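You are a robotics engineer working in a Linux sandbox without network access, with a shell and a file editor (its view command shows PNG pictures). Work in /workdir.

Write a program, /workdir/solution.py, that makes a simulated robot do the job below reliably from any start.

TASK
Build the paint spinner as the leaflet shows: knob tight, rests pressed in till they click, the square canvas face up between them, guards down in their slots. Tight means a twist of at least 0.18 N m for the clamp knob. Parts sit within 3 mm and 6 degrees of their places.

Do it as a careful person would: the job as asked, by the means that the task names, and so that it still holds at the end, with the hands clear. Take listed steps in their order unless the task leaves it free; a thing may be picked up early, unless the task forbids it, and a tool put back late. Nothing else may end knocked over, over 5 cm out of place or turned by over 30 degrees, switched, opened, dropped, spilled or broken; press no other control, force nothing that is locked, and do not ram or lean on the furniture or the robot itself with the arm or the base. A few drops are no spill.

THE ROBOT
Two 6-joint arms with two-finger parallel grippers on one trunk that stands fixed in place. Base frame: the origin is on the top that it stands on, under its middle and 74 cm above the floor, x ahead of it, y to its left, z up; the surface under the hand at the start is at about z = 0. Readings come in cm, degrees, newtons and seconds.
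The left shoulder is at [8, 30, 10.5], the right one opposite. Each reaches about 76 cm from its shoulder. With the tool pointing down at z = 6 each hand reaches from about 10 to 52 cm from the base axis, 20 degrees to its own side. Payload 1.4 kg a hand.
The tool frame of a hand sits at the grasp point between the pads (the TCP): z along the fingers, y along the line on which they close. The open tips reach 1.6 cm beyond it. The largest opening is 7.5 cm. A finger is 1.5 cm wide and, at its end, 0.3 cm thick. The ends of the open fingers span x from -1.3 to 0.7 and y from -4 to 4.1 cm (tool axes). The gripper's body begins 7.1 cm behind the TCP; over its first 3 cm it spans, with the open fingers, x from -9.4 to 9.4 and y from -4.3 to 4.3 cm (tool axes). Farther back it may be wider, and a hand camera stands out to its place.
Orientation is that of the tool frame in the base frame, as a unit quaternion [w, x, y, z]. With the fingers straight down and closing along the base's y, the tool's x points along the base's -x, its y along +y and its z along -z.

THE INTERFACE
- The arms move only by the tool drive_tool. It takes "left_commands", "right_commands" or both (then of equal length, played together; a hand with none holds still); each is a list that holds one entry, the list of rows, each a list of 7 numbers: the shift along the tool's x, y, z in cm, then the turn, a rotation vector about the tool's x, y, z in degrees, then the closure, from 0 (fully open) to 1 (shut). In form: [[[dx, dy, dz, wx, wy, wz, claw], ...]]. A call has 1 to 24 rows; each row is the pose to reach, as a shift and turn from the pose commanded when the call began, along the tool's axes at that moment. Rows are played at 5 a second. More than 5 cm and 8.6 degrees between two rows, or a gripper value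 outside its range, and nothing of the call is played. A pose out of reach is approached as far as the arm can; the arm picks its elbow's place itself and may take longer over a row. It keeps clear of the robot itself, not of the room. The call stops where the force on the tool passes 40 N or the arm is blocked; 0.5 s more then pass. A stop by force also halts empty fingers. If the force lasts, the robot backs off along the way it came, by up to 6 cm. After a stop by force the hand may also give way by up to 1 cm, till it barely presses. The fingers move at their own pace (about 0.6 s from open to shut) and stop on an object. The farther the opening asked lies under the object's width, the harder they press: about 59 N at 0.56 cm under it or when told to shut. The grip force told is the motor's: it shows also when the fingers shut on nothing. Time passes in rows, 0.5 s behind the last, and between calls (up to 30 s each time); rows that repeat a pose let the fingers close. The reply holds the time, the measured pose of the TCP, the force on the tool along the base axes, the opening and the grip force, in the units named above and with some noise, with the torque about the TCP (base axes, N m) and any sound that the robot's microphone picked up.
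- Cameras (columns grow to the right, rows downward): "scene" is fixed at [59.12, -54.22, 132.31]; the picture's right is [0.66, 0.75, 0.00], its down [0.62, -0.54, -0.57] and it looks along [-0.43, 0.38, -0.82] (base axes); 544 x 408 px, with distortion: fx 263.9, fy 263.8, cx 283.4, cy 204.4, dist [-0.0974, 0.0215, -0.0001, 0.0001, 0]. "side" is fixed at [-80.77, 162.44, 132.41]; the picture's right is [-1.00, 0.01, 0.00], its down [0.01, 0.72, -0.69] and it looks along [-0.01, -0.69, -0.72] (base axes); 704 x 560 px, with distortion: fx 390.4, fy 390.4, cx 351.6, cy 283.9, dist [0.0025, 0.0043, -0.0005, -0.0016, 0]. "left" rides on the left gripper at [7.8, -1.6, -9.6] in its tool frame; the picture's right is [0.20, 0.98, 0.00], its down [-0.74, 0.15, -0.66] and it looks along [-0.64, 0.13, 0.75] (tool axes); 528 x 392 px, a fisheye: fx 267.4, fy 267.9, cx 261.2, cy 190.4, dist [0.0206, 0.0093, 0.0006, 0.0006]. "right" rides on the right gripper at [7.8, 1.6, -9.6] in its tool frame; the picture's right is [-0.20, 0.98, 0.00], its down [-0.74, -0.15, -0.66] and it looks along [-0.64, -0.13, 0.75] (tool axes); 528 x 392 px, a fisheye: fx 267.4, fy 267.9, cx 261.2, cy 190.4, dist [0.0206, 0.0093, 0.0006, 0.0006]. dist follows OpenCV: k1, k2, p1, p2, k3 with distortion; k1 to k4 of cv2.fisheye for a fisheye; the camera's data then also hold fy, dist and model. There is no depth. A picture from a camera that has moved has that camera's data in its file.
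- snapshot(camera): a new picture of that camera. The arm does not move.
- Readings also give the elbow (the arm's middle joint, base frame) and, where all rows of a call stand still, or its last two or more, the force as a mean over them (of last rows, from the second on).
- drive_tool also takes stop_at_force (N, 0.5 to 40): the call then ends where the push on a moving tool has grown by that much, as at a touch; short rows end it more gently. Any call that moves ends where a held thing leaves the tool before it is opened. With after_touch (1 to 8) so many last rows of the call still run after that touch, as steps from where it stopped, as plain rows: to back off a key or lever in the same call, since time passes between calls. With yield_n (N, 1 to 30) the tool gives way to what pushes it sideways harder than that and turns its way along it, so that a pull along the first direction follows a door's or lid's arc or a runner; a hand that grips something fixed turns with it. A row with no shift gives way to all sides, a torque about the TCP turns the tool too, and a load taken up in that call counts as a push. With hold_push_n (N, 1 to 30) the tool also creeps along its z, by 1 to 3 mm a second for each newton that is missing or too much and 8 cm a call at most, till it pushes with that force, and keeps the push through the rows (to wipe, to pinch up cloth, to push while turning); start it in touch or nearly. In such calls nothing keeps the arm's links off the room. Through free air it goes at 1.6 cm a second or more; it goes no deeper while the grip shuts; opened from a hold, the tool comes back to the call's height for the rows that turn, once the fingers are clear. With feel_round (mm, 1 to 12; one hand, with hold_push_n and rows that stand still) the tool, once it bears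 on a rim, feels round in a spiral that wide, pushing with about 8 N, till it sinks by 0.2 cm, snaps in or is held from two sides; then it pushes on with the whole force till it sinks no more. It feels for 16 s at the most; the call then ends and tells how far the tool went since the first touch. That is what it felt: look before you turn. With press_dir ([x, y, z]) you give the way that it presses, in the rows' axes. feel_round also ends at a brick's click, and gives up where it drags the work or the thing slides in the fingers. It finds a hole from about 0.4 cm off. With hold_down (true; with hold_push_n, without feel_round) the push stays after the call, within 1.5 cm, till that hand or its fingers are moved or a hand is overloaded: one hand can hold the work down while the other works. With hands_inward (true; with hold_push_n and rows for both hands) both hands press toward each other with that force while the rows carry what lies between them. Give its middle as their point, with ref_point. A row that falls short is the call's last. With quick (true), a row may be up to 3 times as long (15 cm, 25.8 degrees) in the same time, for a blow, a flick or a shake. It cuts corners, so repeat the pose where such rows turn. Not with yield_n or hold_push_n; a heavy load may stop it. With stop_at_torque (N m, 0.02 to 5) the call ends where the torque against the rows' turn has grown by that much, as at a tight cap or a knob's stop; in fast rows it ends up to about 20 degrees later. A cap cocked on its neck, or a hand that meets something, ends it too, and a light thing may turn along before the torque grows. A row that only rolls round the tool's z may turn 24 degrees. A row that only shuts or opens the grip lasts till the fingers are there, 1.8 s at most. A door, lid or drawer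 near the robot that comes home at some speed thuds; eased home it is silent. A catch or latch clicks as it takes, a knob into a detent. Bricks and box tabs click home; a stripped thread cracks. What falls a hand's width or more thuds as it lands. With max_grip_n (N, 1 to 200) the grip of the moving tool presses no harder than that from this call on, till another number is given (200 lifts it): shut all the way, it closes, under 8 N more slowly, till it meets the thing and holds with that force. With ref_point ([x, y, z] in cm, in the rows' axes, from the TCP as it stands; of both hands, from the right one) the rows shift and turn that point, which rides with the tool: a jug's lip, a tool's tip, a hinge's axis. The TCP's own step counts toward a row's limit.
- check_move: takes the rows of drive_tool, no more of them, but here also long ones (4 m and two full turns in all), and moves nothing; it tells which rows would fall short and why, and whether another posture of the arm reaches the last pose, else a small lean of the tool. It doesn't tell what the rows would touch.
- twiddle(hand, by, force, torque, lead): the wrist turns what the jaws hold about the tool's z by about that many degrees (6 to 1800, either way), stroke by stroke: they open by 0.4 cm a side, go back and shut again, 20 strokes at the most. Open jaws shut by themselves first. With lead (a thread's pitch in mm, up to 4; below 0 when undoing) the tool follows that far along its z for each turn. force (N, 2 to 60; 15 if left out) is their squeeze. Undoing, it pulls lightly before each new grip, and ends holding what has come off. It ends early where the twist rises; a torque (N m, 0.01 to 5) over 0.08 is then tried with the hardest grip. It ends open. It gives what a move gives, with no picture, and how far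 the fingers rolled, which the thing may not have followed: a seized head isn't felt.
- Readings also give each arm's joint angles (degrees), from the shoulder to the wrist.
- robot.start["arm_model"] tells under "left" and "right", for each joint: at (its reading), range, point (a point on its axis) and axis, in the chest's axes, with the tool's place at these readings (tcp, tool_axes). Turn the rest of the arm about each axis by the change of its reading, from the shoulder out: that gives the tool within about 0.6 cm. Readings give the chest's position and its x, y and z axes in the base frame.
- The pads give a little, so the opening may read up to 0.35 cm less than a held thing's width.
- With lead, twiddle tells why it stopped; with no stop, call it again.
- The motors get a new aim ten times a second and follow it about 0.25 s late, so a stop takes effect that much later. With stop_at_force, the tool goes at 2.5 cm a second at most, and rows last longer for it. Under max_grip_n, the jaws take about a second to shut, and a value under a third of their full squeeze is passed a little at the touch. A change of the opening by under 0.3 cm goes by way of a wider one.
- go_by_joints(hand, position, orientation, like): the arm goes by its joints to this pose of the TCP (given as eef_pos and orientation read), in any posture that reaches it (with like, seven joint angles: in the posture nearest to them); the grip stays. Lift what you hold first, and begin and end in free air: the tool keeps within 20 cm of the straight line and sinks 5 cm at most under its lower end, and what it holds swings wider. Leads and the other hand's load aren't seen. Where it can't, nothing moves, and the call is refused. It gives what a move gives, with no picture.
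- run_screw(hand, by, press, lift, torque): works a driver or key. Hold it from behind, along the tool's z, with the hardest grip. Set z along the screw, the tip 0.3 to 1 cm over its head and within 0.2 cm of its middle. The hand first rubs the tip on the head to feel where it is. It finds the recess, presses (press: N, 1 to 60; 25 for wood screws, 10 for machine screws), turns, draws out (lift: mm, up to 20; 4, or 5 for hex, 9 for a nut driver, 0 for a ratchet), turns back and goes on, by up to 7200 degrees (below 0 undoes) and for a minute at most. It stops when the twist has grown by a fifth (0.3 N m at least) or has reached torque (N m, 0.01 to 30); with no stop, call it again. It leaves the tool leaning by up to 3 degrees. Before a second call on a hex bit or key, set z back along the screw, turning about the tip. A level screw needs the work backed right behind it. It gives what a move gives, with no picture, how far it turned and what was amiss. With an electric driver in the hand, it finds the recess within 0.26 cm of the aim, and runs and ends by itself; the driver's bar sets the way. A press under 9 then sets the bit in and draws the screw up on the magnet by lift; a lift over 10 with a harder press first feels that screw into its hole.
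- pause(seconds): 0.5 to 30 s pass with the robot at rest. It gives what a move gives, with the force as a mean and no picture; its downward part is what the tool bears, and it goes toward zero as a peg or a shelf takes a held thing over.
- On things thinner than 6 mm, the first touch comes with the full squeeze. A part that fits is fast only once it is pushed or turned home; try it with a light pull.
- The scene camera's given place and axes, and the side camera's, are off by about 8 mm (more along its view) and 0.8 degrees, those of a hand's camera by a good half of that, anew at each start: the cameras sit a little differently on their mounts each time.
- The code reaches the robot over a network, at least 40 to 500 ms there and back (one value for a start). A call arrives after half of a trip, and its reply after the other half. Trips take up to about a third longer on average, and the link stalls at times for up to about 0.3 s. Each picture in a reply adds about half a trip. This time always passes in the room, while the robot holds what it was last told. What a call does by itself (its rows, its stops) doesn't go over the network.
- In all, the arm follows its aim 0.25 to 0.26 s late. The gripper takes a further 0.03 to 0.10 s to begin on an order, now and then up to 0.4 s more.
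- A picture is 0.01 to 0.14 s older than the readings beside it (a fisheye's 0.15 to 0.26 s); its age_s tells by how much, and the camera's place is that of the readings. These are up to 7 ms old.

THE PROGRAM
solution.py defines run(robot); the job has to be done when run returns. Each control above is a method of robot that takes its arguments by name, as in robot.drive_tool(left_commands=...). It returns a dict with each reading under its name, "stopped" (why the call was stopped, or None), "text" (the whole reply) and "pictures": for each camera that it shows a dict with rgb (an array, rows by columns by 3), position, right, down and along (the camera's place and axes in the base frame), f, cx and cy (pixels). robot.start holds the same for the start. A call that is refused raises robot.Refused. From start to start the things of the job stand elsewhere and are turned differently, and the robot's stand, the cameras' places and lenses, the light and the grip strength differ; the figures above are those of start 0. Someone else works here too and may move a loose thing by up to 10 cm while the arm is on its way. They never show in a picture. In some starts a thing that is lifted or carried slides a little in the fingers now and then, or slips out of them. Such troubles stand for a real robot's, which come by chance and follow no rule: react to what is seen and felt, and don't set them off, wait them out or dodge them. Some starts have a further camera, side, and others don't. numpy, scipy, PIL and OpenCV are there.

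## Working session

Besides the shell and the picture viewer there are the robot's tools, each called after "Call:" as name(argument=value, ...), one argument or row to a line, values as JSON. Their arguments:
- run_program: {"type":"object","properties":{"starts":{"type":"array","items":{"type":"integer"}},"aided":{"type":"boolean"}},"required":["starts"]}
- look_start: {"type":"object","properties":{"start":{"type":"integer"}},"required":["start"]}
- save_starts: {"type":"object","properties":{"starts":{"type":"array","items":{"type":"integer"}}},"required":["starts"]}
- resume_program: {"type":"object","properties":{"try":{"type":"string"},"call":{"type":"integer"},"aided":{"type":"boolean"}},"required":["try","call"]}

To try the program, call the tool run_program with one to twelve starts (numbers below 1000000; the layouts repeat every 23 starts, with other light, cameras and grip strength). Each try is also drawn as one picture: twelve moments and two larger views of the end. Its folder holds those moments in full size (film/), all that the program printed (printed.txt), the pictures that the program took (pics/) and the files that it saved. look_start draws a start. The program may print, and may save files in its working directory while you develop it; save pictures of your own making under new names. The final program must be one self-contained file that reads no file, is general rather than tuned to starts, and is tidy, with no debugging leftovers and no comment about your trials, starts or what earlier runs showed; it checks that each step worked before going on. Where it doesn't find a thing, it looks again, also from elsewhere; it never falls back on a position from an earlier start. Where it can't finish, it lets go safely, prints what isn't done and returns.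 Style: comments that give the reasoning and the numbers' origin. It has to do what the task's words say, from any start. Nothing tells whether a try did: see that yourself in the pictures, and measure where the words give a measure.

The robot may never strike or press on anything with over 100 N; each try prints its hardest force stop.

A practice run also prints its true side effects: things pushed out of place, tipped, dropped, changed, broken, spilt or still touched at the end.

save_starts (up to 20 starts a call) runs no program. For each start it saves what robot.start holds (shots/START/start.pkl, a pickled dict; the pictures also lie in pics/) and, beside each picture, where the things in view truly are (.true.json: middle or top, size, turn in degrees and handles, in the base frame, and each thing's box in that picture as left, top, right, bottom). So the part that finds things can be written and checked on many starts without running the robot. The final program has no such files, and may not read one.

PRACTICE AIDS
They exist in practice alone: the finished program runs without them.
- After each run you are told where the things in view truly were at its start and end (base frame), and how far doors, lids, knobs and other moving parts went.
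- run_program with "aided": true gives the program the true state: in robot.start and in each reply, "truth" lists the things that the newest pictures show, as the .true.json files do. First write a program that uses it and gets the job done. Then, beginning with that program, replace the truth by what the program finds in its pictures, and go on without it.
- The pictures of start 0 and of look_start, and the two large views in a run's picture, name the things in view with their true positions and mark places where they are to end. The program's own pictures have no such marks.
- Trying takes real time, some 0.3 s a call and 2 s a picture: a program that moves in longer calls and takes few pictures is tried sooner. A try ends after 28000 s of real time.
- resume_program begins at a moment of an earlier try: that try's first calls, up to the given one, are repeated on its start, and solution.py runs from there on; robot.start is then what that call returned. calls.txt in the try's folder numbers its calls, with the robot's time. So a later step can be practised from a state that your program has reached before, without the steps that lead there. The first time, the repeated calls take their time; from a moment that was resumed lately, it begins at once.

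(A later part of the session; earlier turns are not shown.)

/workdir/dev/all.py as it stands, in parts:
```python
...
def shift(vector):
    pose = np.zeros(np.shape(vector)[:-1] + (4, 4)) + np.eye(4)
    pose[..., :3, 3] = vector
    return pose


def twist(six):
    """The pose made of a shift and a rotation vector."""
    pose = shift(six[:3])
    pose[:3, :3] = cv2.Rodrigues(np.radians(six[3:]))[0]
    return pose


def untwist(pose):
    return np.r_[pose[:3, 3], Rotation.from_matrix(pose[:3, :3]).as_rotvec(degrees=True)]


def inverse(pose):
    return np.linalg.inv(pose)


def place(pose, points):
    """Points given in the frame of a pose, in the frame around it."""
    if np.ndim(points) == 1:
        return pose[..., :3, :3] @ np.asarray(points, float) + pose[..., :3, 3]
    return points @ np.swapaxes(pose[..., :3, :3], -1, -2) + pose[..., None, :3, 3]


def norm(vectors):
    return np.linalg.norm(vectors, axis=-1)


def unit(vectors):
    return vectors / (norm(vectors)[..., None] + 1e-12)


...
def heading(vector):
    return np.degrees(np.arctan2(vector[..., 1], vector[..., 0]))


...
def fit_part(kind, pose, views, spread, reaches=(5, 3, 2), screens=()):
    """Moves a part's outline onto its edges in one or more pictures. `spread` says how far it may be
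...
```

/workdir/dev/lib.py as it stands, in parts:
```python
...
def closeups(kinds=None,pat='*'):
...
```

```bash
cd /workdir && cut -c1-170 runs/011_start5/notes.txt | head -75; grep -h "text:" runs/01[01]*/notes.txt | cut -c1-330 | sed 's/^\[[^]]*\]//' | sort | uniq -c | sort -rn | head -12
```

```text
[79 193s] guard 0.11 0.17 0.94* 0.94* 0.83* 0.71* 0.16
[79 193s] canvas 0.66* 0.16 0.20 0.15
[79 193s] board 0.49* 0.21 0.20 0.09
[79 193s] orange arm 0.81*
[79 193s] black arm 0.72* 0.13 0.26 0.25
[79 193s] hub 0.90*
[79 193s] rest 0.91* 0.84* 0.86* 0.89*
[79 193s] knob 0.88*
[79 193s] bearing 0.81* 0.95*
[79 193s] spacer 0.70 0.58 0.17 0.71* 0.24 0.19 0.18 0.16 0.23 0.05
[79 193s] == bearing 127 right 0.0 [ 0.1   0.   -0.99] 4.8
[81 218s] sight bearing 0.78 [ 0.11  0.19 -0.01]
[85 225s] sight bearing 0.81 [ 0.07 -0.   -0.01]
[86 227s] gripped 2.42 [ 0.05 -0.    0.01 -0.    0.12 -0.  ]
[93 245s] anchor right 14 [-0.01 -0.04  0.01]
[94 245s] anchor left 9 [-0.    0.14 -0.15]
[94 245s] held bearing 0.7 [-0.19 -0.03 -0.07  0.34  1.29 -0.  ]
[94 245s] seen [-0.09 -0.22  6.33] t1.4 y45.0  | bea [-0.2 -0.3] [6.3, 7.1] y60 t1
[99 253s] anchor right 13 [-0.   -0.07 -0.03]
[100 253s] anchor left 9 [-0.02  0.13 -0.18]
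[100 253s] held bearing 0.74 [-0.07  0.    0.05 -0.04  0.59  0.  ]
[100 253s] seen [-0.05 -0.12  6.27] t0.3 y45.1  | bea [-0.1 -0.1] [6.2, 7.0] y60 t1
[106 265s] down to 5.0 [0.05 0.07 4.98] t0.2 y45.3 F [3. 3. 1.] M -0.07 w 2.42  | bea [0.  0.1] [4.8, 5.7] y60 t1
[107 268s] down to 2.5 [-0.    0.08  2.54] t0.2 y45.4 F [3. 3. 4.] M -0.04 w 2.42  | bea [0. 0.] [2.5, 3.3] y60 t0
[108 270s] down to 2.0 [-0.05  0.03  2.25] t0.4 y45.4 F [ 2.  3. 11.] M -0.05 w 2.43  | bea [0. 0.] [2.5, 3.3] y60 t0
[109 273s] down to 1.2 [-0.03 -0.01  2.09] t0.6 y45.4 F [-2. -2. 16.] M -0.04 w 2.43  | bea [0. 0.] [2.5, 3.3] y60 t0
[110 274s] eased [0.01 0.12 2.51] t0.3 y45.5 F [-4. -4. -1.] M 0.0 w 2.42
[113 279s] anchor right 14 [ 0.03 -0.08  0.04]
[114 279s] anchor left 10 [-0.02  0.08 -0.15]
[114 279s] set 0.52 [0.06 0.06 2.54] t0.8 y45.5  | bea [0.  0.1] [2.5, 3.3] y60 t0
[124 307s] inspect spacer 131 0.25 [53.74 46.37  0.68] 0.01
[124 307s] spacer 0.46 0.70* 0.17 0.24 0.19 0.18 0.16 0.23 0.05 0.26
[133 335s] inspect spacer 139 0.94 [17.3  10.36  0.71] 0.0
[133 335s] == spacer 139 right 0.01 [ 0.1   0.   -0.99] 3.95
[136 342s] sight spacer 0.93 [0.15 0.16 0.  ]
[139 346s] sight spacer 0.81 [0.08 0.07 0.03]
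[140 349s] gripped 1.66 [ 0.14  0.   -0.04 -0.   -0.17  0.  ]
[152 377s] anchor right 14 [ 0.02 -0.09 -0.02]
[153 377s] anchor left 13 [ 0.19  0.2  -0.09]
[153 377s] held spacer 0.95 [-0.15 -0.02  0.17 -0.12 -1.31  0.  ]
[153 377s] seen [-0.25 -0.2   6.45] t1.3 y44.8  | spa [-0.4 -0.3] [6.6, 8.0] y142 t1
[158 385s] anchor right 14 [-0.02 -0.    0.01]
[159 385s] anchor left 13 [ 0.14  0.22 -0.07]
[159 385s] held spacer 0.96 [-0.   -0.    0.01  0.07 -0.19  0.  ]
[159 385s] seen [-0.05  0.07  6.15] t0.3 y45.2  | spa [-0.2  0. ] [6.3, 7.7] y142 t1
[162 392s] down to 5.0 [-0.07 -0.08  5.27] t0.4 y44.9 F [4. 4. 4.] M 0.01 w 1.66  | spa [-0.2 -0.2] [5.4, 6.8] y142 t1
[163 395s] down to 3.3 [0.06 0.05 4.27] t1.2 y44.6 F [-0. -0. 10.] M 0.02 w 1.6  | spa [-0.1 -0.1] [4.4, 6.5] y157 t18
[164 397s] down to 2.8 [0.06 0.08 4.1 ] t1.2 y44.6 F [ 1.  1. 18.] M 0.02 w 1.59  | spa [-0.1 -0.1] [4.3, 6.4] y157 t18
[165 399s] down to 2.0 [-0.03 -0.01  3.72] t1.2 y44.6 F [ 1.  1. 25.] M -0.01 w 1.59  | spa [-0.1  0. ] [4.2, 6.2] y157 t16
[166 401s] eased [0.16 0.09 4.12] t0.6 y44.6 F [-4. -4. -3.] M -0.01 w 1.6
[169 406s] anchor right 14 [-0.02  0.03  0.06]
[170 406s] anchor left 14 [ 0.11  0.08 -0.1 ]
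[170 406s] set 0.3 [0.12 0.14 4.  ] t3.6 y44.7  | spa [0. 0.] [3.3, 4.7] y179 t0
[170 406s] == bearing 126 right 0.0 [ 0.1   0.   -0.99] 4.8
[173 413s] sight bearing 0.76 [ 0.05  0.03 -0.01]
[177 419s] sight bearing 0.66 [-0.01 -0.01 -0.01]
[178 422s] gripped 2.43 [-0.05 -0.    0.09 -0.    0.18  0.  ]
[183 433s] anchor right 14 [-0.06 -0.02 -0.07]
[184 433s] anchor left 12 [ 0.07  0.1  -0.06]
[184 433s] held bearing 0.88 [ 0.23 -0.04 -0.07 -0.17  0.02  0.  ]
[184 433s] seen [0.09 0.14 6.04] t0.6 y44.8  | bea [0.  0.1] [6.1, 6.9] y119 t1 | bea [0.  0.1] [2.5, 3.3] y60 t0
[188 440s] anchor right 14 [-0.05  0.01 -0.04]
[189 440s] anchor left 13 [ 0.08  0.1  -0.05]
[189 440s] held bearing 0.89 [ 0.06 -0.01 -0.05  0.06 -0.37  0.  ]
[189 440s] seen [0.05 0.01 5.89] t0.7 y44.7  | bea [-0.1 -0.1] [6.0, 6.8] y119 t0 | bea [0.  0.1] [2.5, 3.3] y60 t0
[195 452s] down to 5.0 [-0.07 -0.29  5.14] t0.1 y44.8 F [3. 4. 5.] M -0.02 w 2.43  | bea [-0.3 -0.4] [5.2, 6.3] y119 t6 | bea [0.  0.1] [2.5, 3.3] y60 t0
[196 454s] down to 4.7 [-0.11 -0.25  4.83] t0.2 y44.8 F [4. 4. 4.] M -0.03 w 2.42  | bea [-0.4 -0.4] [4.4, 6.6] y121 t27 | bea [0.  0.1] [2.5, 3.3] y60 t0
[197 456s] down to 4.2 [-0.17 -0.18  4.52] t0.3 y44.9 F [-1. -1.  4.] M -0.01 w 2.43  | bea [-0.4 -0.4] [4.1, 6.7] y123 t40 | bea [0.  0.1] [2.5, 3.3] y60 t0
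[198 458s] down to 3.4 [-0.07 -0.07  3.96] t0.8 y44.9 F [ 2.  3. 11.] M -0.01 w 2.43  | bea [-0.5 -0.5] [3.9, 6.8] y124 t45 | bea [0.  0.1] [2.5, 3.3] y60 t0
[199 460s] eased [-0.01 -0.11  4.28] t0.6 y44.8 F [-4. -4. -1.] M 0.03 w 2.43
[202 464s] anchor right 13 [-0.04  0.01  0.03]
[203 464s] anchor left 12 [ 0.07  0.11 -0.08]
[203 464s] set 0.08 [-0.23 -0.12  3.94] t2.0 y44.8  | bea [-2.7 -5.5] [1.3, 2.1] y170 t180 | bea [0.  0.1] [2.5, 3.3] y60 t0
[203 464s] == hub 120 right 0.09 [ 0.21  0.   -0.98] 6.2
[205 469s] sight hub 0.41 [0.41 0.34 0.01]
      1  text: right hand out of reach, approached as far as the arm can: row 8 (row 8: the arm would meet the robot's body; short by 0.4 cm and 0.0 degrees)
      1  text: right hand out of reach, approached as far as the arm can: row 7 (row 7: the arm would meet the robot's body; short by 0.7 cm and 2.0 degrees)
      1  text: right hand out of reach, approached as far as the arm can: row 2 (row 2: the arm would meet the robot's body; short by 0.4 cm and 1.0 degrees)
      1  text: right hand out of reach, approached as far as the arm can: row 1 (row 1: the arm would meet the robot's body; short by 0.4 cm and 1.0 degrees)
```

```bash
cd /workdir && cat dev/lib.py dev/rp.py dev/replay.py dev/collect.py dev/t7.py dev/ed.py dev/two.sh dev/fake.py| cut -c1-260; python3 - <<'E'
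import pickle
L=pickle.load(open('/workdir/runs/011_start5/log.pkl','rb'))
r=L[-1][2]; print(r.keys()); print([t for t in r['truth'] if 'hub' in t['name']])
E
```

```text
import glob,pickle,sys,time
exec(compile(''.join(open(f).read() for f in sorted(glob.glob('/workdir/dev/src/*.py'))),'/workdir/dev/all.py','exec'))
open('/workdir/dev/all.py','w').write(''.join(open(f).read() for f in sorted(glob.glob('/workdir/dev/src/*.py'))))
np.set_printoptions(precision=2,suppress=True,linewidth=170)
def note(*a): print(*a)
class _R: pass
def load_views(path):
    D=pickle.load(open(path+'/views.pkl','rb')); st=pickle.load(open('/workdir/shots/3/start.pkl','rb')); r=_R(); r.start=st
    arms={h:Arm(r,h,{}) for h in SIDE}; V=[]
    for d in D['views']:
        a=arms[d['hand']]; a.errors=d['errors']; a.width=d['width']
        v=View(dict(st['pictures'][d['hand']],rgb=cv2.imdecode(d['rgb'],1)),a,d['q']); v.tag=d['tag']; V.append(v)
    for a in arms.values(): a.colour_cast=measure_colour_cast([v for v in V if v.arm is a][:8],D['base'])
    D['V']=V; del D['views']; return D
def mosaic(ims,n,path='/workdir/dev/a.png'):
    h=max(i.shape[0] for i in ims); w=max(i.shape[1] for i in ims); R=(len(ims)+n-1)//n
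    M=np.zeros((R*h,n*w,3),np.uint8)
    for k,i in enumerate(ims): M[k//n*h:k//n*h+i.shape[0],k%n*w:k%n*w+i.shape[1]]=i if i.ndim==3 else i[...,None]
    cv2.imwrite(path,M[...,::-1])
def crop(v,p,half,size,img=None):
    c=v.pixels(np.array(p,float)) if len(p)==3 else np.array(p,float); s=size/(2*half)
    M=np.array([[s,0,size/2-s*c[0]],[0,s,size/2-s*c[1]]]); return cv2.warpAffine(v.rgb if img is None else img,M,(size,size),flags=cv2.INTER_CUBIC),M
def rect(v,p,half,size):
    "upright perspective crop centred on p; half in cm"
    d=unit(p-v.eye); r=unit(np.cross(d,UP)); dn=np.cross(d,r); a=np.linspace(-half,half,size)
    P=p+a[None,:,None]*r+a[:,None,None]*dn; px=v.pixels(P).astype(np.float32)
    def to(X):
        X=np.asarray(X,float)-v.eye; X=X*(norm(p-v.eye)/(X@d))[...,None]; return np.stack([X@r,X@dn],-1)/half*(size-1)/2+(size-1)/2
    return cv2.remap(v.rgb,px[...,0],px[...,1],cv2.INTER_CUBIC),to
SURVEYS=['runs/007_start0','runs/007_start3']+sorted(glob.glob('runs/008_*'))
TN={'bearing':'ball bearing','spacer':'brass spacer','hub':'spinner hub','black arm':'black spinner arm','orange arm':'orange spinner arm','knob':'clamp knob','rest':'canvas rest','canvas':'square canvas','guard':'splash guard'}
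def true_pose(D,k,t): return D['W']@upright(t['centre'],t['yaw'])@shift(-k.middle-UP*{'hub':1.3,'rest':.15}.get(k.name,0))
def draw(k,P,v,half=None,size=200,reach=2.5):
    im,to=rect(v,place(P,k.pieces[0].mean(0)*[0,0,1]),half or k.size.max()*.55+1.2,size); tr=trace(k,P,v,reach)
    if tr:
        for p,m in zip(to(place(P,tr[0])),tr[3]): cv2.circle(im,tuple((p*8).round().astype(int)),5,(int(255*(1-m)),int(255*m),255*int(m<.5)),-1,cv2.LINE_AA,3)
    return im
def wire(im,to,S,col=(0,255,0)):
    if S.is_round: E=[(a,b) for z in (-1,1) for R in [ring(S.half[0],z*S.half[2])] for a,b in zip(R,np.roll(R,1,0))]
    else:
        C=grid([-1,1],[-1,1],[-1,1]); E=[(a*S.half,b*S.half) for a in C for b in C if (b-a).sum()==2 and np.abs(b-a).sum()==2]
    for a,b in E:
        p=to(place(S.pose,np.linspace(a,b,8))); cv2.polylines(im,[np.clip(p*8,-1e5,1e5).round().astype(np.int32)],False,col,1,cv2.LINE_AA,3)
def bench_of(D):
    r=_R(); r.start=pickle.load(open('/workdir/shots/3/start.pkl','rb')); b=Bench(r); b.base=D['base']
    for a in b.arms:
        o=[v.arm for v in D['V'] if v.arm.hand==a.hand][0]; a.errors=o.errors; a.colour_cast=o.colour_cast
    b.add_base(); return b
def against_truth(b,W,truth):
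    out=[]
    for t in b.things:
        k=t.kind; d=[(place(t.pose,k.middle+UP*{'hub':1.3,'rest':.15}.get(k.name,0))-place(W,np.array(u['centre'])),u['tilt']) for u in truth.get(TN.get(k.name,'spinner parts board'),[])]
        d=min(d,key=lambda x:norm(x[0])) if d else (np.ones(3)*9,0)
        if k is not BOARD and (5>norm(d[0])>.65 or norm(d[0])>7 or abs(d[0][2])>.3 or abs(d[1]-tilt(t.pose))>4 or not t.is_sure): out.append('%s %.2f %s tilt %d/%d'%(k.name,t.score,d[0].round(1),tilt(t.pose),d[1]))
    return '; '.join(out+['NO '+k.name for k in KINDS if sum(t.kind is k for t in b.things)<k.count])
def why(b,arm,tools,opening,ignore=()):
    import collections
    q=arm.joints_for(tools.reshape(-1,4,4)); ok=room_in_joints(q)>2; C=collections.Counter(joints=int((~ok).sum())); best=(-99,)
    for i in np.flatnonzero(ok):
        c,r=arm.balls(q[i],opening,NO_LOAD); tot=float(arm.clearance(q[i],opening,NO_LOAD,('clutter','other arm',*ignore)))
        g={n:(s.distance(c)-r) for n,s in b.solids.items() if not n.startswith(('clutter',*ignore))}; n=min(g,key=lambda n:g[n].min())
        key='ok' if tot>.05 else 'wrist' if tot==-99 else 'own' if tot<g[n].min()-1e-6 else n[:8]+':%.1f'%r[g[n].argmin()]
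        C[key]+=1
        if tot>best[0]: best=(round(tot,2),key,n,int(i),q[i].round())
    return C.most_common(7),best
def closeups(kinds=None,pat='*'):
    r=_R(); r.start=pickle.load(open('/workdir/shots/3/start.pkl','rb'))
    for f in sorted(glob.glob('/workdir/dev/data/%s.pkl'%pat)):
        for c in pickle.load(open(f,'rb')):
            if kinds and c['kind'] not in kinds: continue
            c['run']=f[18:-4]; c['k']=k=[k for k in KINDS if k.name==c['kind']][0]; c['V']=[]
            for d in c['views']:
                a=Arm(r,d['hand'],{}); a.errors,a.colour_cast,a.width,a.q=d['errors'],d['cast'],d['width'],d['q']
                v=View(dict(d['pic'],rgb=cv2.imdecode(d['pic']['rgb'],1)),a,d['q']); v.pose,v.doubt=d['pose'],d['doubt']; c['V'].append(v)
            c['true']=true_pose(c,k,c['t']) if c['t'] else None
            yield c
# replay with hooks: FITS = every fit_part call (call no, kind, start, views, result), VIEWS by call no
import sys; sys.path.insert(0,'/workdir/dev')
exec(open('/workdir/dev/lib.py').read())
from replay import replay,End
import io
def rp(run,upto=None,quiet=True):
    path='/workdir/runs/'+run; FITS=[]; VIEWS={}
    upto=upto or len(pickle.load(open(path+'/log.pkl','rb')))-2
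    def patch(G):
        if quiet: G['_NOTES']=io.StringIO()
        fp=G['fit_part']; lk=G['Arm'].look
        def f(kind,pose,views,*a):
            r=fp(kind,pose,views,*a); FITS.append((G['REC'].n,kind,pose,views,a,r)); return r
        def l(s):
            v=lk(s); VIEWS[G['REC'].n]=v; v.truth=G['REC'].last_truth; v.n=G['REC'].n; return v
        G['fit_part']=f; G['Arm'].look=l
    G,b=replay(path,patch=patch,upto=upto)
    return G,b,FITS,VIEWS
import pickle,cv2,sys,numpy as np
class End(BaseException): pass
class Refused(Exception): pass
def dec(r):
    r=dict(r); r['pictures']={h:dict(p,rgb=cv2.imdecode(p['rgb'],1)) for h,p in r.get('pictures',{}).items()}; return r
class Replay:
    is_replay=True; Refused=Refused
    def __init__(s,path,upto=10**9):
        s.log=pickle.load(open(path+'/log.pkl','rb')); s.start=dec(s.log[0][2]); s.i=0; s.upto=upto
    def __getattr__(s,n):
        def f(**k):
            s.i+=1
            if s.i>=len(s.log) or s.i>s.upto: raise End('end of log')
            m,kk,r=s.log[s.i]
            if m!=n: raise End(f'diverged at {s.i}: {m} logged, {n} asked')
            if 'refused' in r: raise Refused(r['refused'])
            return dec(r)
        return f
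def replay(path,src=None,upto=10**9,patch=None):
    G={'__name__':'sol'}; f=src or path+'/solution.py'; exec(compile(open(f).read(),f,'exec'),G)
    if patch: patch(G)
    B=[]; init=G['Bench'].__init__
    def ini(s,*a): B.append(s); init(s,*a)
    G['Bench'].__init__=ini
    try: G['run'](Replay(path,upto))
    except End as e: print(e)
    return G,B[0]
if __name__=='__main__': replay(*sys.argv[1:])
# close-up views of a run with truth -> dev/data/<run>.pkl
exec(open('/workdir/dev/rp.py').read())
import os; os.makedirs('/workdir/dev/data',exist_ok=True)
for run in sys.argv[1:]:
    G,b,F,V=rp(run); out=[]; seen=set()
    for n,kind,pose,views,a,r in F:
        if len(views)>2 or (n,kind.name) in seen or views[-1].n!=n: continue
        seen.add((n,kind.name)); v=views[0]
        tb=[t for x in b.robot._r.log[:n+1] for t in x[2].get('truth',[]) if t['name']=='spinner base'][-1]; W=b.base@inverse(upright([*tb['centre'][:2],0],tb['yaw']+90))
        ts=[t for v in views for t in v.truth if t['name']==TN[kind.name]]; t=min(ts,key=lambda t:norm(place(W,np.array(t['centre']))-place(pose,kind.middle))) if ts else None
        out.append(dict(n=n,kind=kind.name,start=pose,W=W,t=t,base=b.base,views=[dict(pic=dict(b.robot._r.log[v.n][2]['pictures'][v.arm.hand]),pose=v.pose,q=v.q,hand=v.arm.hand,width=v.width,doubt=v.doubt,errors=v.arm.errors,cast=v.arm.colour_cast) for v in vi
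    pickle.dump(out,open('/workdir/dev/data/%s.pkl'%run,'wb')); print(run,len(out))
import sys,json; sys.path.insert(0,'dev')
from lib import *
from lib import _R
def scene(s):
    r=_R(); r.start=pickle.load(open(f'shots/{s}/start.pkl','rb')); b=Hands(r); T={}
    for f in glob.glob(f'shots/{s}/**/*.true.json',recursive=True):
        J=json.load(open(f))
        for t in (J if isinstance(J,list) else [v for v in J.values() if isinstance(v,list)][0]):
            if t not in T.setdefault(t['name'],[]) and all(u['centre']!=t['centre'] for u in T[t['name']]): T[t['name']].append(t)
    t=T['spinner base'][0]; b.base=upright([*t['centre'][:2],0],t['yaw']+90); b.add_base(); b.set_wall(b.base[1,3]-49)
    del b.solids['unseen']; b.solids['leaflets']=Solid.spanning([0,b.wall_y+20,-1],[25,b.wall_y+66,32],shift([b.base[0,3]+15,0,0])@turn(1,25))
    for k in KINDS:
        for t in T.get(TN.get(k.name,'spinner parts board'),[]):
            th=Thing(k,true_pose({'W':np.eye(4)},k,t),1); th.tilt=t['tilt']; b.put(th,th.pose)
    g=b.loose(GUARD); b.solids['stand']=Solid(upright([*np.mean([x.middle for x in g],0)[:2],2],heading(g[0].pose[:3,0])),[6.3,7.7,2])
    b.solids['pedestal']=Solid(shift([*b.loose(CANVAS)[0].middle[:2],1.6]),[3.1,3.1,1.6],True)
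    return b
def desc(h):
    if not h: return 'NONE'
    z=h.taking[:3,2]; return '%s%d/%.1f'%(h.arm.hand[0],np.degrees(np.arcsin(-z[2])) if h.kind is CANVAS else np.degrees(np.arctan2(z[0],-z[2])),h.cost)
if __name__=='__main__':
  for s in range(int(sys.argv[1]),23,2):
    b=scene(s); out=[]; t0=time.time()
    for k,z,rise in ((BEARING,2.6,3.5),(SPACER,3.4,2.7),(HUB,2.6,3.5),(BLACK_ARM,6.2,3.1),(ORANGE_ARM,6.2,3.1),(KNOB,7.4,1.9),(REST,7.4,1.4),(CANVAS,9,1.7),(GUARD,1.4,6.6)):
        out.append(k.name[:3].upper())
        for i,th in enumerate(sorted(b.loose(k),key=lambda t:t.middle[1])):
            G=b.base@shift(z*UP); S=symmetries(k)
            if k is BLACK_ARM: G=G@turn(2,45)
            if k is ORANGE_ARM: G=G@turn(2,-45)
            if k is REST: G=G@turn(2,90*i)@shift([7.08,0,0])
            if k is GUARD: G=G@turn(2,[-90,0,180,90][i])@shift([11.8,0,0])@turn(2,90)
            h=b.plan_hold(th,G@S,rise) if th.tilt<5 else None; out.append(desc(h) if th.tilt<5 else 'T')
            if k is CANVAS: out.append('any:'+desc(b.plan_hold(th,G@symmetries(HUB),rise)))
            b.put(th,G if k is GUARD else None)
    print(s,b.base[:2,3].round(),*out,round(time.time()-t0),flush=True)
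import glob
def edit(n,*pairs):
    p=glob.glob('/workdir/dev/src/%s*.py'%n)[0] if isinstance(n,int) else n; s=open(p).read()
    for a,b in zip(pairs[::2],pairs[1::2]):
        if isinstance(a,tuple):
            assert s.count(a[0])==1,(s.count(a[0]),a[0]); i=s.index(a[0]); j=s.index(a[1],i+1) if a[1] else len(s); s=s[:i]+b+s[j:]
        else:
            assert s.count(a)==1,(s.count(a),a); s=s.replace(a,b)
    open(p,'w').write(s)
export OMP_NUM_THREADS=1 OPENBLAS_NUM_THREADS=1; python3 $1 0 $2 > /tmp/a 2>&1 & python3 $1 1 $2 > /tmp/b 2>&1; wait; cat /tmp/a /tmp/b
# kinematic stand-in that only checks that the code runs
import pickle,numpy as np,time
G={};exec(compile(open('solution.py').read(),'solution.py','exec'),G)
class F:
    is_replay=True; Refused=ValueError
    def __init__(s):
        s.start=pickle.load(open('shots/3/start.pkl','rb')); s.r=dict(s.start); s.r['pictures']={};s.r['text']='time'; s.T={}
        for h in G['SIDE']:
            a=G['Arm'](s,h,{}); s.T[h]=G['chain'](h,a.q)[-1]
    def drive_tool(s,**k):
        for h in G['SIDE']:
            if h+'_commands' in k:
                r=np.array(k[h+'_commands'][0][-1]); s.T[h]=s.T[h]@G['twist'](r[:6]); q=G['joints_of'](h,s.T[h]); g=-G['SIDE'][h]
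                s.r.update({h+'_joint angles':[g*q[0],q[1],0,q[2],q[3],90+g*q[4],g*q[5]],h+'_eef_pos':s.T[h][:3,3],h+'_grip_width':7.5*(1-r[6])}); print(h,len(k[h+'_commands'][0]),q,round(time.process_time(),1))
        return dict(s.r)
    def snapshot(s,camera): return {'pictures':{camera:s.start['pictures'][camera]}}
G['run'](F())
dict_keys(['refused'])Traceback (most recent call last):
  File "<stdin>", line 3, in <module>
KeyError: 'truth'
```

```bash
cd /workdir && ls dev/data && cat > /tmp/a.py <<'E'
import sys; sys.path.insert(0,'dev')
from lib import *
for c in closeups(['bearing','spacer']):
    if c['true'] is None or len(c['V'])<2: continue
    B=inverse(c['base']); t=(B@c['true'])[:3,3]
    if t[2]>5 or norm(t[:2])>.3 or c['t']['tilt']>2: continue
    k=c['k']; P0=c['base']@shift([0,0,t[2]]); out=[]
    for v in c['V']:
        P,s=fit_part(k,P0,[v],[.3,.3,.001,.01,.01,.01],(3,2,1.5,1.5)); e=place(B,v.eye)-[0,0,t[2]+k.size[2]]
        d=(B@P)[:2,3]; u=-unit(e[:2])
        out.append('az%4d el%2d d%2d s%.2f xy %s along %.3f side %.3f'%(heading(e),np.degrees(np.arcsin(unit(e)[2])),norm(e),s,d.round(2),d@u,np.cross(u,d)))
    print(c['run'],c['n'],k.name[:3],t.round(2),*out,sep=' | ')
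E
python3 /tmp/a.py 2>&1 | grep -v Warn
```

```text
009_start5.pkl
010_start10.pkl
010_start5.pkl
011_start10.pkl
011_start5.pkl
011_start7.pkl
  out.append('az%4d el%2d d%2d s%.2f xy %s along %.3f side %.3f'%(heading(e),np.degrees(np.arcsin(unit(e)[2])),norm(e),s,d.round(2),d@u,np.cross(u,d)))
009_start5 | 113 | bea | [0.  0.  2.5] | az-143 el50 d14 s0.55 xy [0.05 0.04] along 0.064 side 0.007 | az 160 el19 d30 s0.43 xy [ 0.26 -0.12] along 0.289 side -0.027
010_start10 | 115 | bea | [0.  0.  2.5] | az-143 el51 d17 s0.64 xy [0.09 0.06] along 0.108 side -0.008 | az 175 el12 d26 s0.88 xy [ 0.48 -0.06] along 0.479 side -0.020
010_start10 | 159 | spa | [0.  0.  3.3] | az-144 el51 d16 s0.46 xy [ 0.01 -0.  ] along 0.003 side -0.007 | az 158 el 7 d31 s0.59 xy [ 0.34 -0.09] along 0.348 side 0.037
011_start10 | 123 | bea | [-0.   0.   2.5] | az-145 el53 d17 s0.68 xy [0.09 0.09] along 0.125 side 0.021 | az 172 el41 d28 s0.52 xy [0.15 0.04] along 0.144 side 0.060
011_start10 | 165 | spa | [-0.   0.   3.3] | az-143 el50 d16 s0.47 xy [ 0.05 -0.04] along 0.017 side -0.067 | az 119 el27 d29 s0.60 xy [ 0.14 -0.11] along 0.165 side 0.065
011_start10 | 194 | bea | [-0.   0.   2.5] | az-143 el51 d17 s0.52 xy [0.05 0.07] along 0.083 side 0.032 | az 119 el29 d30 s0.25 xy [ 0.13 -0.08] along 0.130 side 0.074
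011_start5 | 114 | bea | [0.  0.1 2.5] | az-145 el57 d16 s0.53 xy [0.07 0.08] along 0.106 side 0.031 | az 172 el33 d31 s0.53 xy [0.19 0.04] along 0.184 side 0.058
011_start5 | 170 | spa | [0.  0.  3.3] | az-146 el58 d16 s0.44 xy [0.01 0.  ] along 0.013 side -0.007 | az  99 el39 d33 s0.45 xy [ 0.   -0.01] along 0.007 side 0.000
011_start5 | 203 | bea | [0.  0.1 2.5] | az-144 el57 d16 s0.46 xy [0.04 0.08] along 0.076 side 0.044 | az  99 el41 d34 s0.23 xy [ 0.01 -0.02] along 0.025 side 0.010
011_start7 | 140 | bea | [-0.1   0.01  2.5 ] | az-174 el55 d17 s0.59 xy [0.04 0.01] along 0.040 side 0.007 | az 157 el26 d29 s0.48 xy [ 0.15 -0.04] along 0.150 side 0.020
011_start7 | 164 | spa | [-0.1   0.01  3.3 ] | az-173 el53 d16 s0.47 xy [0.   0.03] along 0.006 side 0.025 | az 157 el23 d29 s0.57 xy [ 0.3  -0.09] along 0.311 side 0.036
011_start7 | 205 | bea | [0.  0.  2.5] | az-174 el53 d17 s0.04 xy [-0.04  0.04] along -0.036 side 0.043 | az  75 el33 d31 s0.04 xy [ 0.05 -0.05] along 0.036 side 0.060
011_start7 | 210 | bea | [0.  0.  2.5] | az-174 el53 d17 s0.04 xy [-0.04 -0.02] along -0.044 side -0.013 | az  75 el33 d31 s0.04 xy [-0.01  0.04] along -0.038 side -0.020
011_start7 | 224 | bea | [0.  0.  2.5] | az-174 el54 d17 s0.08 xy [-0.15  0.02] along -0.148 side 0.035 | az  75 el33 d31 s0.14 xy [ 0.12 -0.31] along 0.265 side 0.195
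```

```bash
cd /workdir && cat dev/t10.py | cut -c1-250; python3 - <<'E'
import pickle
L=pickle.load(open('/workdir/runs/011_start5/log.pkl','rb'))
r=L[-2][2]; print(r.keys()); print(r['text']); 
for t in r['truth']:
    if any(k in t['name'] for k in ('hub','base')): print(t)
import glob
for f in glob.glob('/workdir/runs/01[01]*/log.pkl'):
    L=pickle.load(open(f,'rb'))
    for i,(n,k,r) in enumerate(L):
        if 'out of reach' in r.get('text',''): print(f,i,r['stopped'])
E
```

```text
exec(open('/workdir/dev/lib.py').read())
import re,collections
r=_R(); r.start=pickle.load(open('/workdir/shots/3/start.pkl','rb')); b=Bench(r); D={}
for s in (0,10):
  for h,k,w,p,o,t in pickle.load(open('/workdir/runs/013_start%d/checks.pkl'%s,'rb')):
    x=re.search(r'\(row (\d+): ([^;]*);',t); D[s,k,w]=(b.left if h=='left' else b.right,p,o,int(x.group(1))-1 if x else 24,x.group(2)[:30] if x else 'ok')
if __name__=='__main__':
    print(collections.Counter((v[0].hand,k[2],v[4]) for k,v in D.items()))
    print(sorted(collections.Counter(D[s,k,3.0][3]-v[3] for (s,k,w),v in D.items() if w==7.5 and v[3]<24).items()))
dict_keys(['stopped', 'text', 'time', 'left_eef_pos', 'left_orientation', 'left_wrist_force', 'left_mean force', 'left_wrist_torque', 'left_grip_width', 'left_gripper_force', 'left_joint angles', 'left_elbow', 'right_eef_pos', 'right_orientation', 'right_wrist_force', 'right_mean force', 'right_wrist_torque', 'right_grip_width', 'right_gripper_force', 'right_joint angles', 'right_elbow', "right joints allow a turn about the tool's z of", 'chest position', 'chest axes', 'head pan, tilt', 'truth', 'pictures'])
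time: 1073.7
left_eef_pos: [23.45, 7.66, 15.8]
left_orientation: [-0.036, -0.502, 0.728, -0.464]
left_wrist_force: [-0.6, -0.2, -0.6]
left_mean force: [-0.22, -0.06, 0.18]
left_wrist_torque: [0.04, 0.02, 0.02]
left_grip_width: 0.6
left_gripper_force: 0.1
left_joint angles: [30.1, -43.7, 0.0, 152.2, 19.9, 65.9, 111.2]
left_elbow: [-8.0, 38.2, 29.61]
right_eef_pos: [37.68, 1.49, 6.19]
right_orientation: [0.101, 0.578, 0.808, -0.055]
right_wrist_force: [-0.8, -0.9, 0.7]
right_mean force: [-1.41, -1.08, 0.1]
right_wrist_torque: [-0.01, 0.01, 0.03]
right_grip_width: 0.0
right_gripper_force: 0.0
right_joint angles: [44.5, 41.1, 0.0, 61.8, 81.4, 102.5, 116.2]
right_elbow: [19.8, -16.4, 30.4]
right joints allow a turn about the tool's z of: [0.0, -40.0]
chest position: [0.01, 0.01, 10.5]
chest axes: [[1.0, 0.0, 0.0], [0.0, 1.0, 0.0], [0.0, 0.0, 1.0]]
head pan, tilt: [-8.7, 54.7]
{'name': 'spinner base', 'centre': [40.4, 0.9, 3.8], 'size': [25.6, 25.6, 7.5], 'yaw': -87.0, 'tilt': 0, 'foot_top_z': [0.0, 7.5]}
{'name': 'spinner hub', 'centre': [14.9, -14.1, 3.1], 'size': [4.0, 4.0, 6.2], 'yaw': -91.0, 'tilt': 0, 'foot_top_z': [0.0, 6.2]}
/workdir/runs/011_start7/log.pkl 226 None
/workdir/runs/011_start7/log.pkl 228 None
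/workdir/runs/011_start5/log.pkl 312 None
/workdir/runs/011_start5/log.pkl 313 None
```

```bash
cd /workdir && cat > /tmp/a.py <<'E'
import sys; sys.path.insert(0,'dev')
from lib import *
for run,a,b in (('011_start7',223,234),('011_start5',310,318)):
    L=pickle.load(open(f'runs/{run}/log.pkl','rb'))
    def P(r):
        T=shift(r['right_eef_pos']); o=r['right_orientation']; T[:3,:3]=Rotation.from_quat([*o[1:],o[0]]).as_matrix(); return T
    C=P(L[0][2])
    for i,(n,k,r) in enumerate(L[:b]):
        if 'right_commands' in k and 'refused' not in r:
            C=C@twist(np.array(k['right_commands'][0][-1][:6]))
            if i>=a: print(run,i,len(k['right_commands'][0]),(P(r)[:3,3]-C[:3,3]),untwist(inverse(C)@P(r))[3:],r['stopped'],[l[:200] for l in r['text'].split('\n') if 'reach' in l])
            if r['stopped']: C=P(r)
E
python3 /tmp/a.py
```

```text
011_start7 225 20 [-0.15  0.47  0.34] [-0.76  0.34  0.23] None []
011_start7 226 12 [-1.4   0.21  1.5 ] [ 1.69 -0.8   6.77] None ["right hand out of reach, approached as far as the arm can: row 7 (row 7: the arm would meet the robot's body; short by 0.7 cm and 2.0 degrees)"]
011_start7 228 12 [-2.43 -0.18  5.86] [ 2.3  -3.42 12.31] None ["right hand out of reach, approached as far as the arm can: row 1 (row 1: the arm would meet the robot's body; short by 0.4 cm and 1.0 degrees)"]
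011_start5 310 5 [ 0.02 -0.3   0.07] [0.45 0.03 0.44] None []
011_start5 312 11 [-0.1  -0.61  0.22] [-0.4   0.36 -0.29] None ["right hand out of reach, approached as far as the arm can: row 8 (row 8: the arm would meet the robot's body; short by 0.4 cm and 0.0 degrees)"]
011_start5 313 5 [ 0.25 -0.85  0.1 ] [ 0.74  1.2  -0.23] None ["right hand out of reach, approached as far as the arm can: row 2 (row 2: the arm would meet the robot's body; short by 0.4 cm and 1.0 degrees)"]
011_start5 314 5 [ 0.32 -1.01 -0.  ] [ 1.02  1.79 -0.16] None []
011_start5 316 5 [ 0.38 -0.5  -0.27] [ 1.16  0.97 -0.22] None []
```

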